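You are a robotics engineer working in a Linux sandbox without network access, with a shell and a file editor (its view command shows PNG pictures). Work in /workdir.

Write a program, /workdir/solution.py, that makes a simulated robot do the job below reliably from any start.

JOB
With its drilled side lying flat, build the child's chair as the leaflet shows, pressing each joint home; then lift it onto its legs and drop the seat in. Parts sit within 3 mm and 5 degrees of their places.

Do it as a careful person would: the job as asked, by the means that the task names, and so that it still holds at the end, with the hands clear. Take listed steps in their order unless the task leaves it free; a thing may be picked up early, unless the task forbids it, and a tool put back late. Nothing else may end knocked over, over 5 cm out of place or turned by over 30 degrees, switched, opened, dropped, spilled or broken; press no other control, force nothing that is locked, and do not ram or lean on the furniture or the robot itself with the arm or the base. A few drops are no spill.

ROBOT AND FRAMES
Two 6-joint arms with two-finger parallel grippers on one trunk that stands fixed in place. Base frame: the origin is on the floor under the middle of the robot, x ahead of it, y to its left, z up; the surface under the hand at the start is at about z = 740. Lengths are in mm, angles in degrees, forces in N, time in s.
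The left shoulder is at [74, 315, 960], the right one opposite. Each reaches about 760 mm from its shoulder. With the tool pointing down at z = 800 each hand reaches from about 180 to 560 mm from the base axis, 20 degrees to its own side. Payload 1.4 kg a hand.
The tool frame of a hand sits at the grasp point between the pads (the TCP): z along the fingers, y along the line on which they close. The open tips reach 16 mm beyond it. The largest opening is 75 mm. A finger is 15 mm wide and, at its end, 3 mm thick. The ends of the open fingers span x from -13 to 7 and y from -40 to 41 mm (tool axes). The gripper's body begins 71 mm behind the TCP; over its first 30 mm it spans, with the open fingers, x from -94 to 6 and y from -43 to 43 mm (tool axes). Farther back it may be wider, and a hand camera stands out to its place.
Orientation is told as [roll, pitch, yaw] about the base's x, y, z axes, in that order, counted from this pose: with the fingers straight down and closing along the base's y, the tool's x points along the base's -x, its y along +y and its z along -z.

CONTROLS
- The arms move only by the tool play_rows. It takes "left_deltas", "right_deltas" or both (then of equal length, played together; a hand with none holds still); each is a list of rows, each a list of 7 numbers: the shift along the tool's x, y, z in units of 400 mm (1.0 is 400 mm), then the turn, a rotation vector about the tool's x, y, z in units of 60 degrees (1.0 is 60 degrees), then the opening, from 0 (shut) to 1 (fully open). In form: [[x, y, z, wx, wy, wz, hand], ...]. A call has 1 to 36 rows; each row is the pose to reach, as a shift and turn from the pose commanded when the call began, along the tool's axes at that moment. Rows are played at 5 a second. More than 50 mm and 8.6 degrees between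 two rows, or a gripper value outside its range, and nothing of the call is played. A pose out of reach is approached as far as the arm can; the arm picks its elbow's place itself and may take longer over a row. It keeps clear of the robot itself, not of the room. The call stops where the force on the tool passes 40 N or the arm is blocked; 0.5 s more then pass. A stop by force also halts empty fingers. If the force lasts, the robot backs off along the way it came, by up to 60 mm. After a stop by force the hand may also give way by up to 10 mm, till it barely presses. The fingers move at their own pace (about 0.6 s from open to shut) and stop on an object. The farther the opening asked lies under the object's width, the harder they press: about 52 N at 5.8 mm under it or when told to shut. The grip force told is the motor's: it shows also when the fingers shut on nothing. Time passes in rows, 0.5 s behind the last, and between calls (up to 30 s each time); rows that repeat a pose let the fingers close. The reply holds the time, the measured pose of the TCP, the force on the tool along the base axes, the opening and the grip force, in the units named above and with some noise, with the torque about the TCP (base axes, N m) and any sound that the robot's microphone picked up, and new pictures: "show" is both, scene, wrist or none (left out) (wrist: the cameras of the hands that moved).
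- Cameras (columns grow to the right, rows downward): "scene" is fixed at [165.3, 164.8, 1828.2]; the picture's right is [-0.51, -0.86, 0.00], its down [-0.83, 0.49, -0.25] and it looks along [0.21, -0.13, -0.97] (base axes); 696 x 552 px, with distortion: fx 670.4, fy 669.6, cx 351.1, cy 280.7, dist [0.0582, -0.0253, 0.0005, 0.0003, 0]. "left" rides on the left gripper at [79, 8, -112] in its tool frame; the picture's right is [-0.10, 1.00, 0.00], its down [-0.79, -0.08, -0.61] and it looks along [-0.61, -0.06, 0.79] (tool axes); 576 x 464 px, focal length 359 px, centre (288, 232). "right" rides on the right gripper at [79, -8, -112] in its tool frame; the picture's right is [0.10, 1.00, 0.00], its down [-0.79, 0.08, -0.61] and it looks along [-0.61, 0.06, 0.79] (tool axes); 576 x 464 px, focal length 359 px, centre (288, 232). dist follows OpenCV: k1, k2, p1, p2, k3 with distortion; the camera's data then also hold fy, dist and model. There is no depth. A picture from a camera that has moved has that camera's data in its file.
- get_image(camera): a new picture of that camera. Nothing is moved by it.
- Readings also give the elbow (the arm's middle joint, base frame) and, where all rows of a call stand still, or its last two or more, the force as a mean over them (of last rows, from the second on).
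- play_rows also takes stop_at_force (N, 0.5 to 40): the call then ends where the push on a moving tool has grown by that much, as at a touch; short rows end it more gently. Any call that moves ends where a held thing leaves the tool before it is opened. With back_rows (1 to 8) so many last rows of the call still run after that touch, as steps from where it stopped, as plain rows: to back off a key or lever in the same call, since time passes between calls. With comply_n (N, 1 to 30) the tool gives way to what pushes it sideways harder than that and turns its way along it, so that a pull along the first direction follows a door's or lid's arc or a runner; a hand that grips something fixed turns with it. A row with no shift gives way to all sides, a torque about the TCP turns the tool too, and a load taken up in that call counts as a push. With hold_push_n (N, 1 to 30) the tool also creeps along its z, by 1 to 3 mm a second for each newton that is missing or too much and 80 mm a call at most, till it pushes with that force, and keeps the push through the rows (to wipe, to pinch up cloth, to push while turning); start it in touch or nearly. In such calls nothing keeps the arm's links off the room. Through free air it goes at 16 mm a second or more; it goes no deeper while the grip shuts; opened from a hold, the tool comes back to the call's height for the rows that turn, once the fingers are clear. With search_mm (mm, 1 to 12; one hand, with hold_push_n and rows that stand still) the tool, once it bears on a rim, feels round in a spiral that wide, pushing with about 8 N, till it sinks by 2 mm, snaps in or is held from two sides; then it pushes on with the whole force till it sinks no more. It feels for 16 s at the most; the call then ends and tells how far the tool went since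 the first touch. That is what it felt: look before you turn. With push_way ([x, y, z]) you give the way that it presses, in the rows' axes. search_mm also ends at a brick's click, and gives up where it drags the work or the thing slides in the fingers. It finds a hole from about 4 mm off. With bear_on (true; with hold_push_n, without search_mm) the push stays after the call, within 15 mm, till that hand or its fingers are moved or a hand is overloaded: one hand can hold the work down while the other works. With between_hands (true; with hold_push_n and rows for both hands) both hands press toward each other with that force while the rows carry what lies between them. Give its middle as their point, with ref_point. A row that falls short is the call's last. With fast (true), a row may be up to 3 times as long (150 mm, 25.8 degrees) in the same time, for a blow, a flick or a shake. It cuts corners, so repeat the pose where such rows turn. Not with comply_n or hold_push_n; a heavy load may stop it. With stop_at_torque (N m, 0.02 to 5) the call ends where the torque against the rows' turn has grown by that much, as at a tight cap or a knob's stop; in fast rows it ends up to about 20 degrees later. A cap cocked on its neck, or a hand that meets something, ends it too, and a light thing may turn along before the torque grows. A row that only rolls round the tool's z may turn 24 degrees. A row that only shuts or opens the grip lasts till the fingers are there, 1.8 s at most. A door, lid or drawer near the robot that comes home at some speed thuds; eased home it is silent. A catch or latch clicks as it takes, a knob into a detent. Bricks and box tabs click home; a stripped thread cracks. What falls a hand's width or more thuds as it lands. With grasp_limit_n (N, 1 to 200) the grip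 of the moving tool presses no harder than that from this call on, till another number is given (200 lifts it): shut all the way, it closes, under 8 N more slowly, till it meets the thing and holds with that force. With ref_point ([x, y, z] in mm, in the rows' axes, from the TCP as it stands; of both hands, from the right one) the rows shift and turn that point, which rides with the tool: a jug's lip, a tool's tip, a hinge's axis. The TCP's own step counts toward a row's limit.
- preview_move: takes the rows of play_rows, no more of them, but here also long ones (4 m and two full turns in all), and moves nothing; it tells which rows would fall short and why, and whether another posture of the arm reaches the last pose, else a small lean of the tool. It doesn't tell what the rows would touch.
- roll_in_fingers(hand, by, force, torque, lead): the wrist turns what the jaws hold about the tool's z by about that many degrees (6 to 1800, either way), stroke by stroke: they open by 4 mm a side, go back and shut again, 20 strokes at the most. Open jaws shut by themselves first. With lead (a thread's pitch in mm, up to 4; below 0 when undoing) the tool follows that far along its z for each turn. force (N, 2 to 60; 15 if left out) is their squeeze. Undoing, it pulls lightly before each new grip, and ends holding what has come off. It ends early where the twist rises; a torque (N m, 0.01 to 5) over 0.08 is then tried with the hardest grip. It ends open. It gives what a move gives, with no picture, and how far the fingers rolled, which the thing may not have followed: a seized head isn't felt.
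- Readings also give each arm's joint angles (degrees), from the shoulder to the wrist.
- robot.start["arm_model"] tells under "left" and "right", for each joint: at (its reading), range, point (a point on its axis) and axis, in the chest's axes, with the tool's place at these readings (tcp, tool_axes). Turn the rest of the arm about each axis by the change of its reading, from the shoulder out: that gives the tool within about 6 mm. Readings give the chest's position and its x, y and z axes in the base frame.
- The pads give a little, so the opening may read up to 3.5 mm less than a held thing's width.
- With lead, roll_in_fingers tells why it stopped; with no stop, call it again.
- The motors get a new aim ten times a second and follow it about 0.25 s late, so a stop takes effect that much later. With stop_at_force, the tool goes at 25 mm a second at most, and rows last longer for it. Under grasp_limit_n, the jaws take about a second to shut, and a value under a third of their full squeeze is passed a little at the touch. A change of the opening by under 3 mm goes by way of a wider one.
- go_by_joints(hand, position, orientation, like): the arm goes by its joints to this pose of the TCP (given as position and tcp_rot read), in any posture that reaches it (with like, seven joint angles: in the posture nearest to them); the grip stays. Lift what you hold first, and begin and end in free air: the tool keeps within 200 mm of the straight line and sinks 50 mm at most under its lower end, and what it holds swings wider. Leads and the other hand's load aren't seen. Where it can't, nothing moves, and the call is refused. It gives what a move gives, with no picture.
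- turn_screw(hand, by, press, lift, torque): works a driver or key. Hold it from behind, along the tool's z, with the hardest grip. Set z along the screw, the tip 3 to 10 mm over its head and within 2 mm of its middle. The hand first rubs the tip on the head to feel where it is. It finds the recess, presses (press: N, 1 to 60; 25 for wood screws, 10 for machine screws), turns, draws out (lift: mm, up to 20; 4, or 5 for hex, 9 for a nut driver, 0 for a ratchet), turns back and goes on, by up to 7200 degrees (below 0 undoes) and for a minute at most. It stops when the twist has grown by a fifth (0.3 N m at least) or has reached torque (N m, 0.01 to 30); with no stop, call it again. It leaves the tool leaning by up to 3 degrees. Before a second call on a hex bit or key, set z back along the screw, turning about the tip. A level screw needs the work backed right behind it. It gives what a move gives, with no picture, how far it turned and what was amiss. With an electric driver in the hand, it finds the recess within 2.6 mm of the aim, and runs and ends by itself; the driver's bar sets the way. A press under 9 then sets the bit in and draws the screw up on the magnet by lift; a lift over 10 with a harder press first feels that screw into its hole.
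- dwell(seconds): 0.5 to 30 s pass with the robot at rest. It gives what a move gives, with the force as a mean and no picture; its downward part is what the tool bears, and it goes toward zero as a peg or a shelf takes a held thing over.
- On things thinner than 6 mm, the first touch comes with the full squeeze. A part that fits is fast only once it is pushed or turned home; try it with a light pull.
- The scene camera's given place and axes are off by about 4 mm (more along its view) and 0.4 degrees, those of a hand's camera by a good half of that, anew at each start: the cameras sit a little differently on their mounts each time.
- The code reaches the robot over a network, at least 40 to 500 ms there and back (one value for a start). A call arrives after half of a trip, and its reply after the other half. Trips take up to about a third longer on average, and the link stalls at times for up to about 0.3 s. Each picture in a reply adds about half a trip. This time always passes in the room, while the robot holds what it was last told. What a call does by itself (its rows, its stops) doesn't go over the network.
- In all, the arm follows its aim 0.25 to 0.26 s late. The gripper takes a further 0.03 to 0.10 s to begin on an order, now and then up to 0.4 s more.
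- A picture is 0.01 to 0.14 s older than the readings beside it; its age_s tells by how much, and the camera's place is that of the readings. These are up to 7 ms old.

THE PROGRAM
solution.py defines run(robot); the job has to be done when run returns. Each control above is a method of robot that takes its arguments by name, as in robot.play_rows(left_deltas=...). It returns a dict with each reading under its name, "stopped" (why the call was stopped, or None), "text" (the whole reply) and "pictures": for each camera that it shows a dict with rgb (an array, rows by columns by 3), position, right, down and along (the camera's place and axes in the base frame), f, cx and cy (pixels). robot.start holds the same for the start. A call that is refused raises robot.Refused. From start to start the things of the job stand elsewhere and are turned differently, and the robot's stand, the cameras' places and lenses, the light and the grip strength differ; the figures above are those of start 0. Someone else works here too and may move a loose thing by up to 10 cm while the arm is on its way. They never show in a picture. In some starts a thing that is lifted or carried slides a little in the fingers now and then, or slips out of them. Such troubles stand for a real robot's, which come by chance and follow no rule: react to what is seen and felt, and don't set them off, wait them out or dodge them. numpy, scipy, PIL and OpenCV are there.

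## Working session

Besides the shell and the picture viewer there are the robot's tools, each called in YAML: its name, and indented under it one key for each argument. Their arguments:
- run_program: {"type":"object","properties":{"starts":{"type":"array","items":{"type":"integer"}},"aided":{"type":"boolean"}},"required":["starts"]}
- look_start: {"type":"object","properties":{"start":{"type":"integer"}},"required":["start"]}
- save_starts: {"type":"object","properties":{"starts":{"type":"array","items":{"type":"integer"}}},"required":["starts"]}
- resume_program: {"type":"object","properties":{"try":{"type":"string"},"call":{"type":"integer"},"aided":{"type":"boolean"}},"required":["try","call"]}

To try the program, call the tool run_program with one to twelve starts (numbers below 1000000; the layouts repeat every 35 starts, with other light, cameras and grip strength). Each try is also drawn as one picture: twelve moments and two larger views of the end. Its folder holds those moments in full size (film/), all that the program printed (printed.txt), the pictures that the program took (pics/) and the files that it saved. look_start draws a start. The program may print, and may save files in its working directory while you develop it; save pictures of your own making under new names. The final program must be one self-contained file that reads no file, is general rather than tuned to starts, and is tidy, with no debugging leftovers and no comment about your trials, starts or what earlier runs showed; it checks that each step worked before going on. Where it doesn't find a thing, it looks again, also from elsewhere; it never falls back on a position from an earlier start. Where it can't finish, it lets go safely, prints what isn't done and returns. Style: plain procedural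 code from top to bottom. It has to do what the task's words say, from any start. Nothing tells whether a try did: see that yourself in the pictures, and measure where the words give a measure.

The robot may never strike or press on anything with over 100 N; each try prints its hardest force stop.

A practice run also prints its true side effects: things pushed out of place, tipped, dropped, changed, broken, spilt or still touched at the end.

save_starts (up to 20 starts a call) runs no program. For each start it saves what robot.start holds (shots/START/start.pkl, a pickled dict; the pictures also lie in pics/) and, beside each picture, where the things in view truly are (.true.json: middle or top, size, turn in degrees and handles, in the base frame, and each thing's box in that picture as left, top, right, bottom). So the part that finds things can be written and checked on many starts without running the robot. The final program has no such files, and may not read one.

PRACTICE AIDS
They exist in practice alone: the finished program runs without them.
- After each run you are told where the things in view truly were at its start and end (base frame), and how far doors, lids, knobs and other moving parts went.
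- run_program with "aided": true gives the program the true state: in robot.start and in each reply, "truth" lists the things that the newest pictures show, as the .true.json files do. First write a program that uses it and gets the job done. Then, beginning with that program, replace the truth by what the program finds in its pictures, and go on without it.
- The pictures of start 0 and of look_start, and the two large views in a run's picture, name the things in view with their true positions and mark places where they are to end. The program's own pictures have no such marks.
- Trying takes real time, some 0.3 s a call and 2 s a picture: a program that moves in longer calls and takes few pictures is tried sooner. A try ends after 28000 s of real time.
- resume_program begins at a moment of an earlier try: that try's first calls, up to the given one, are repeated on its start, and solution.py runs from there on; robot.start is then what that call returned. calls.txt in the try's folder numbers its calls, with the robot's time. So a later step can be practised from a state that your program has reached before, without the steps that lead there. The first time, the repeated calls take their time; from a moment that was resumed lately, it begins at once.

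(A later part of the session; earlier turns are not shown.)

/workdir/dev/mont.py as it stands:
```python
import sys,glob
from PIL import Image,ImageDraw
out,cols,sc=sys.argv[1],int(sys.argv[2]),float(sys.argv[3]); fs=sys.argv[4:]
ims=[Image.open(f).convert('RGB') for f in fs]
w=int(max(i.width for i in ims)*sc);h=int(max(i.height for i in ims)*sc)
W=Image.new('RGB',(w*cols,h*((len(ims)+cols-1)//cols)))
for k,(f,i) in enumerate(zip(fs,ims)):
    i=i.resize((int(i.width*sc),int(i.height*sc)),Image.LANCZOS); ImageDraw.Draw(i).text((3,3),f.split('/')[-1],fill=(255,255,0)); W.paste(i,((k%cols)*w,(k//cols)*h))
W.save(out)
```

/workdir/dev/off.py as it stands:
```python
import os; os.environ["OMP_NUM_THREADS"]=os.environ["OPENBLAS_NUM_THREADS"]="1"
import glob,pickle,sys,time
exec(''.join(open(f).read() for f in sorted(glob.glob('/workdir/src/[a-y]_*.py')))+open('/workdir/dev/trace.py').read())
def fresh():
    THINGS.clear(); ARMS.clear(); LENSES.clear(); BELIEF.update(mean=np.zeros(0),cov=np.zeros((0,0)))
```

View /workdir/runs/038_start4018/film.png

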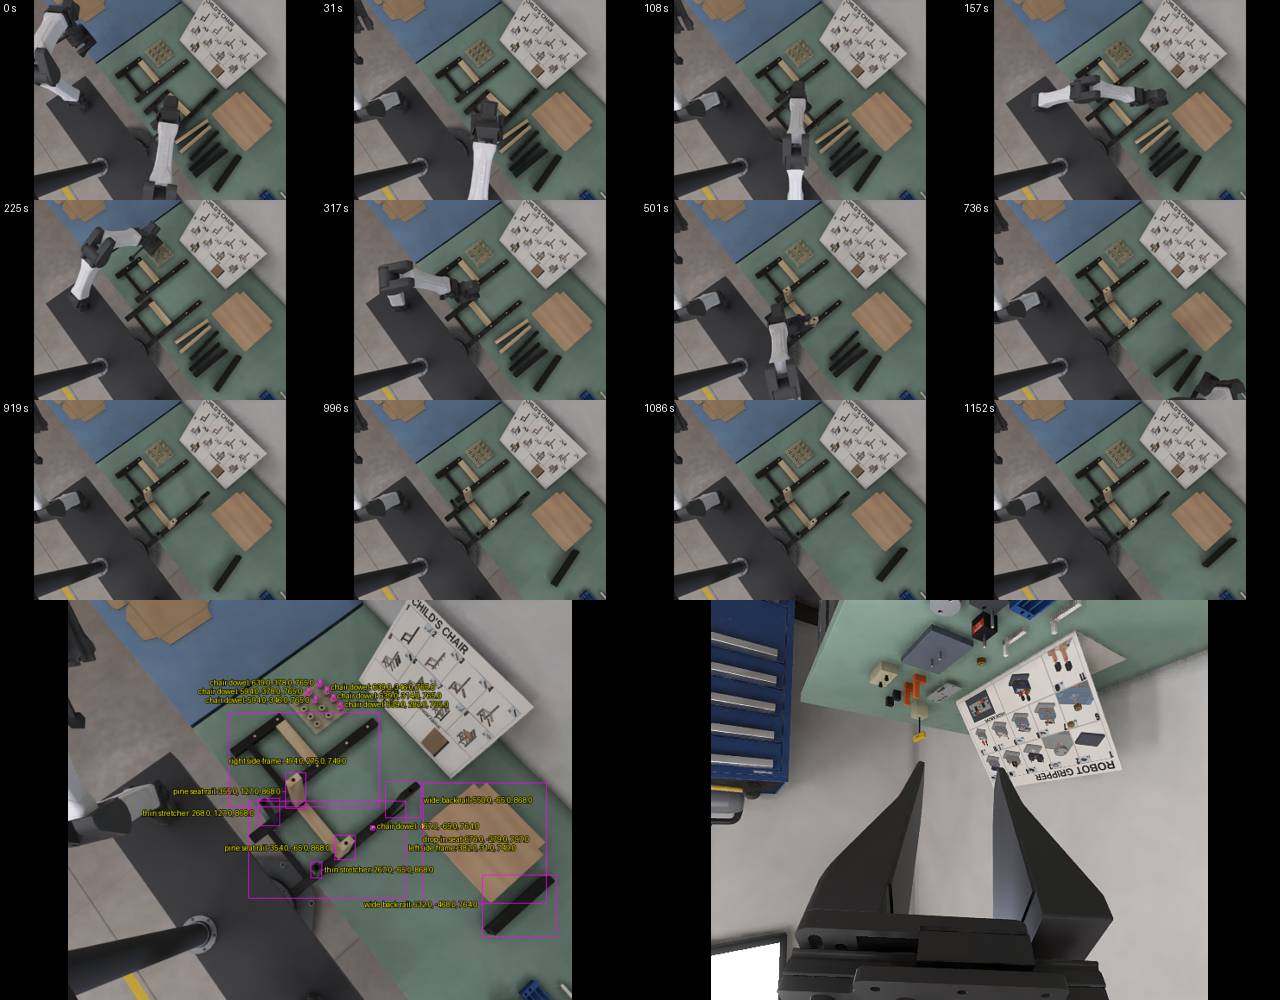

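View /workdir/runs/038_start4019/film.png

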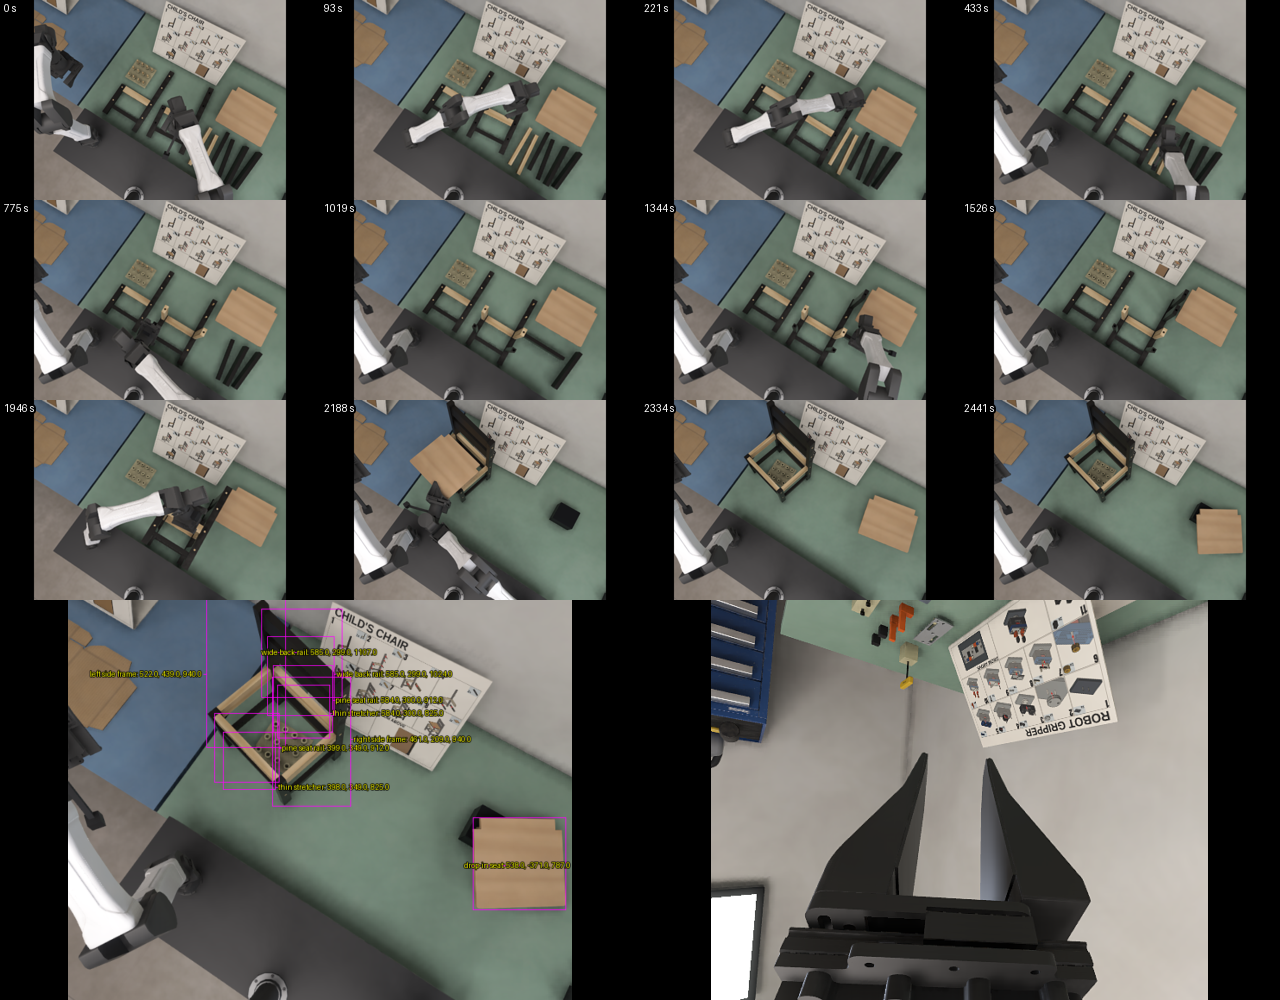

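View /workdir/runs/038_start4010/film.png

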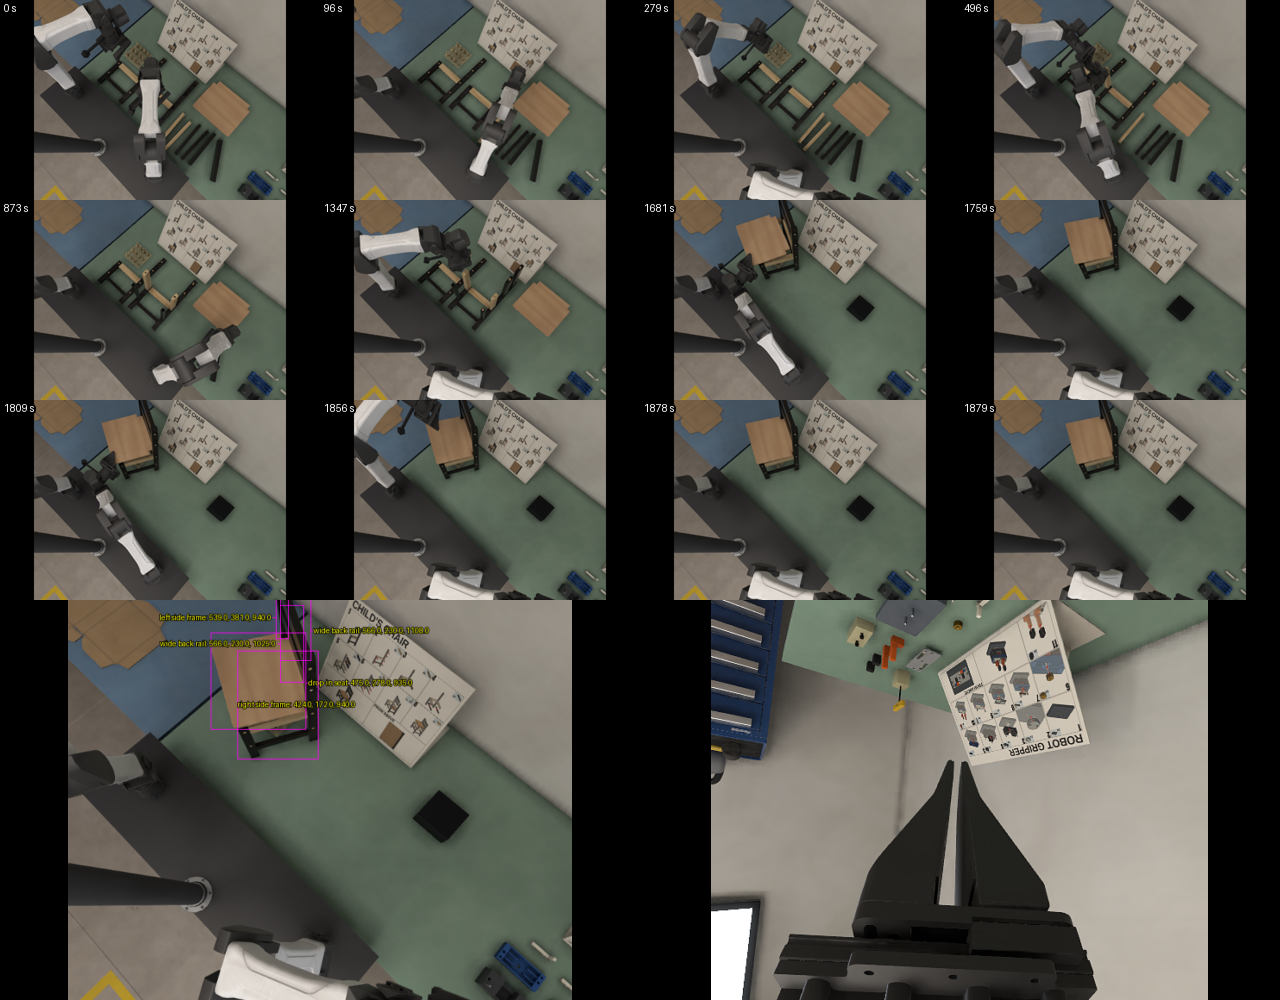

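```bash
cd /workdir; cp solution.py /tmp/final_038.py; for n in 4010 4018 4019; do echo == $n; ls runs/038_start$n; ls runs/038_start$n/pics | grep png | tail -45 | tr '\n' ' '; echo; done; tail -5 runs/038_start4018/calls.txt | cut -c1-400; ls dev; cat dev/full.py | head -80; cat runs/038_start4018/pics/$(ls runs/038_start4018/pics | grep json | tail -1)
```

```text
== 4010
calls.txt
film
film.png
pics
printed.txt
solution.py
554_right.png 555_scene.png 556_right.png 557_scene.png 560_right.png 561_scene.png 562_right.png 563_scene.png 564_right.png 566_right.png 572_right.png 573_scene.png 576_left.png 577_scene.png 578_left.png 579_scene.png 580_left.png 581_scene.png 583_scene.png 585_right.png 586_right.png 589_right.png 592_right.png 593_scene.png 594_right.png 595_scene.png 598_right.png 599_scene.png 600_right.png 601_scene.png 602_right.png 608_right.png 609_scene.png 610_right.png 612_right.png 615_left.png 616_scene.png 617_left.png 618_scene.png 619_left.png 620_scene.png 622_scene.png 623_scene.png 624_scene.png 625_scene.png 
== 4018
calls.txt
film
film.png
pics
printed.txt
solution.py
299_right.png 300_right.png 304_right.png 309_right.png 312_scene.png 314_left.png 316_left.png 318_left.png 320_left.png 322_left.png 325_left.png 327_right.png 328_right.png 329_right.png 331_scene.png 332_right.png 333_right.png 334_right.png 335_right.png 336_right.png 338_scene.png 339_right.png 340_right.png 341_right.png 342_right.png 344_scene.png 345_right.png 346_right.png 347_right.png 348_right.png 349_scene.png 351_right.png 353_scene.png 354_right.png 355_right.png 356_right.png 357_right.png 358_scene.png 360_right.png 362_scene.png 363_right.png 364_right.png 365_right.png 366_right.png 367_right.png 
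== 4019
calls.txt
film
film.png
pics
printed.txt
solution.py
592_right.png 599_left.png 602_left.png 607_left.png 613_right.png 618_right.png 623_right.png 628_right.png 633_right.png 636_left.png 637_left.png 640_left.png 645_left.png 650_left.png 653_right.png 654_right.png 657_right.png 661_right.png 662_scene.png 666_right.png 671_right.png 673_scene.png 674_left.png 676_right.png 677_right.png 679_right.png 680_right.png 683_right.png 686_right.png 687_scene.png 690_right.png 695_right.png 696_right.png 698_scene.png 699_left.png 701_right.png 702_right.png 703_right.png 704_right.png 705_scene.png 710_right.png 713_right.png 714_scene.png 717_right.png 722_right.png 
321 1132.3 s play_rows
322 1141.7 s play_rows
323 1144.5 s play_rows
324 1146.6 s play_rows
325 1152.3 s play_rows
a.py
all.sh
c1.py
calls.py
dims.py
e1.py
e10.py
e11.py
e12.py
e13.py
e14.py
e2.py
e3.py
e4.py
e5.py
e6.py
e7.py
e8.py
e9.py
eb.py
endall.sh
endsim.py
f1.py
f2.py
f2b.py
f3.py
f4.py
fake.py
final.sh
full.py
g1.py
h1.py
k0.py
kin.py
l1.py
l2.py
layouts.py
mk.sh
mont.py
obs0.pkl
obs1.pkl
obs2.pkl
off.py
pic.py
r1.py
r2.py
railerr.py
re2.py
re3.py
replay.py
rr.py
sim.py
slides.py
sub.py
sum.sh
t1.py
t2.py
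t3.py
t4.py
t5.py
trace.py
vis0.py
wall.py
main = run
{"position": [474.8, -507.6, 796.2], "right": [-0.137, 0.9867, -0.0878], "down": [-0.2955, 0.0439, 0.9543], "along": [0.9455, 0.1567, 0.2855], "f": 359.1, "cx": 288.0, "cy": 232.0, "age_s": 0.023}
```

```bash
cd /workdir; cat dev/replay.py; echo ----; cat dev/re3.py; echo ---; cat dev/re2.py | head -40; P=runs/038_start4018/pics; python3 dev/mont.py v/m1.png 6 0.45 $(ls $P/*.png | tail -36); P=runs/038_start4019/pics; python3 dev/mont.py v/m2.png 6 0.45 $(ls $P/*.png | tail -33);  P=runs/038_start4010/pics; python3 dev/mont.py v/m3.png 6 0.45 $(ls $P/*.png | tail -42 | head -36); grep -v play_rows runs/038_start4019/calls.txt | tail -12; cat src/z*.py 2>/dev/null | head -70; ls src
```

```text
# replays a logged run with the sources of that time and records the edge points of each view
import os; os.environ["OMP_NUM_THREADS"]=os.environ["OPENBLAS_NUM_THREADS"]="1"
import glob,pickle,sys,time,json
from PIL import Image
exec(''.join(open(f).read() for f in sorted(glob.glob('/tmp/src_032/[a-y]_*.py')))+open('/workdir/dev/trace.py').read())
cv2.setNumThreads(1)
R=sys.argv[1]; D=f'/workdir/runs/{R}'; os.makedirs('/tmp/rp/'+R,exist_ok=True); os.chdir('/tmp/rp/'+R)
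start,log=pickle.load(open(D+'/log.pkl','rb'))
files=os.listdir(D+'/pics'); nums=sorted({f[:3] for f in files})[1:]
calls=[i for i,(k,kw,r) in enumerate(log) if k=='get_image' or kw.get('show','none')!='none']
pics={c:[f[:-4] for f in files if f.startswith(n) and f.endswith('png')] for c,n in zip(calls,nums)}
class End(BaseException): pass
class Rep:
    class Refused(Exception): pass
    i=0
    def __getattr__(s,k):
        def f(**kw):
            if Rep.i>=len(log) or log[Rep.i][0]!=k or log[Rep.i][1].get('show')!=kw.get('show'): Rep.i+=10000; raise End
            r=dict(log[Rep.i][2],pictures={p[4:]:dict(json.load(open(f'{D}/pics/{p}.json')),rgb=np.array(Image.open(f'{D}/pics/{p}.png').convert('RGB')),file=p) for p in pics.get(Rep.i,[])})
            Rep.i+=1; return r
        return f
Rep.start=start
REC=[]
_mv=make_view
def make_view(camera,picture):
    v=_mv(camera,picture); v['file']=picture.get('file'); return v
_tr=track
def track(view,names=None):
    st=dump_state() if Rep.i>8 else None
    sh=_tr(view,names)
    if st and Rep.i>8:
        open(f"s{DEV['n']:03d}.pkl",'wb').write(st); REC.append((DEV['n'],view['file'],sys._getframe(1).f_code.co_name,sh))
    return sh
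DEV['draw']=False
t0=time.time()
try: run(Logged(Rep()))
except End: pass
pickle.dump(REC,open('rec.pkl','wb')); print(R,Rep.i%10000,len(log),len(REC),time.time()-t0)
----
# shifts a lying rail's belief along its length before the grasp views
exec(open('/workdir/dev/off.py').read())
import json,re
from PIL import Image
cv2.setNumThreads(1)
os.makedirs('/tmp/re2',exist_ok=True); os.chdir('/tmp/re2'); DEV['draw']=False
for R in sys.argv[1:]:
    D=f'/workdir/runs/{R}'; rec={r[0]:r for r in pickle.load(open(f'/tmp/rp/{R}/rec.pkl','rb'))}
    cur=None
    for l in open(D+'/notes.txt'):
        m=re.search(r'\] plan (rail \d|lower|upper|seat) (\w+)',l)
        if m: cur=m[1],m[2]
        m=re.search(r' view (\d+) ',l)
        if m and cur:
            n=int(m[1]); name,hand=cur; cur=None
            if n not in rec: continue
            f=rec[n][1]; out=[]
            for s in (0,-60,-30,-20,-12,12,20,30,60):
                fresh(); load_state(open(f'/tmp/rp/{R}/s{n:03d}.pkl','rb').read())
                if THINGS[name]['parent'] is not None or rides_on('upper',name) and name!='upper': break
                T0=where(name); THINGS[name]['T']=THINGS[name]['T']@(shift(0,0,s) if 'rail' in name else shift(s,0,0))
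                v=make_view(f[4:],dict(json.load(open(f'{D}/pics/{f}.json')),rgb=np.array(Image.open(f'{D}/pics/{f}.png').convert('RGB'))))
                sh=track(v).get(name,0); db=doubt(name,hand,where(name)[:3,3]).max(); e=apart(where(name),T0)[0]
                out.append(f"{s}:"+('miss' if sh<.5 else 'doubt' if db>2 else 'ends' if 'rail' in name and not shows_ends(v,name) else 'ok' if e<6 else f'BAD{e:.0f}({sh:.2f})'))
            if out: print(R,n,name,*out,flush=True)
---
# re-matches the recorded views with the present sources
exec(open('/workdir/dev/off.py').read())
import json
from PIL import Image
cv2.setNumThreads(1)
R=sys.argv[1]; D=f'/workdir/runs/{R}'; os.makedirs('/tmp/re2',exist_ok=True); os.chdir('/tmp/re2'); DEV['draw']=False
rec=pickle.load(open(f'/tmp/rp/{R}/rec.pkl','rb')); lo,hi=(int(sys.argv[2]),int(sys.argv[3])) if len(sys.argv)>2 else (0,9999)
d=[]
for n,f,caller,old in rec:
    if not lo<=n<=hi or not f: continue
    fresh(); load_state(open(f'/tmp/rp/{R}/s{n:03d}.pkl','rb').read())
    v=make_view(f[4:],dict(json.load(open(f'{D}/pics/{f}.json')),rgb=np.array(Image.open(f'{D}/pics/{f}.png').convert('RGB'))))
    new=track(v)
    d+=[new[k]-old[k] for k in new if k in old]
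    ch=[f"{k}[{THINGS[k]['parent']}]:{old[k]:.2f}>{new[k]:.2f}" for k in new if k in old and THINGS[k]['parent']!='tray' and abs(new[k]-old[k])>.1 and min(new[k],old[k])<.6]
    if ch: print(n,f,caller,*ch)
print(R,len(d),np.percentile(d,(1,5,25,50,75,95,99)))
399 1476.2 s get_image
416 1525.9 s get_image
423 1578.7 s get_image
435 1613.7 s get_image
542 1923.5 s get_image
544 1925.9 s get_image
611 2187.6 s get_image
622 2228.4 s get_image
636 2295.0 s get_image
647 2334.2 s get_image
654 2368.2 s get_image
663 2403.0 s get_image
a_geometry.py
b_arm.py
c_belief.py
d_vision.py
d_zfind.py
e_motion.py
f_look.py
g_handle.py
h_build.py
i_run.py
```

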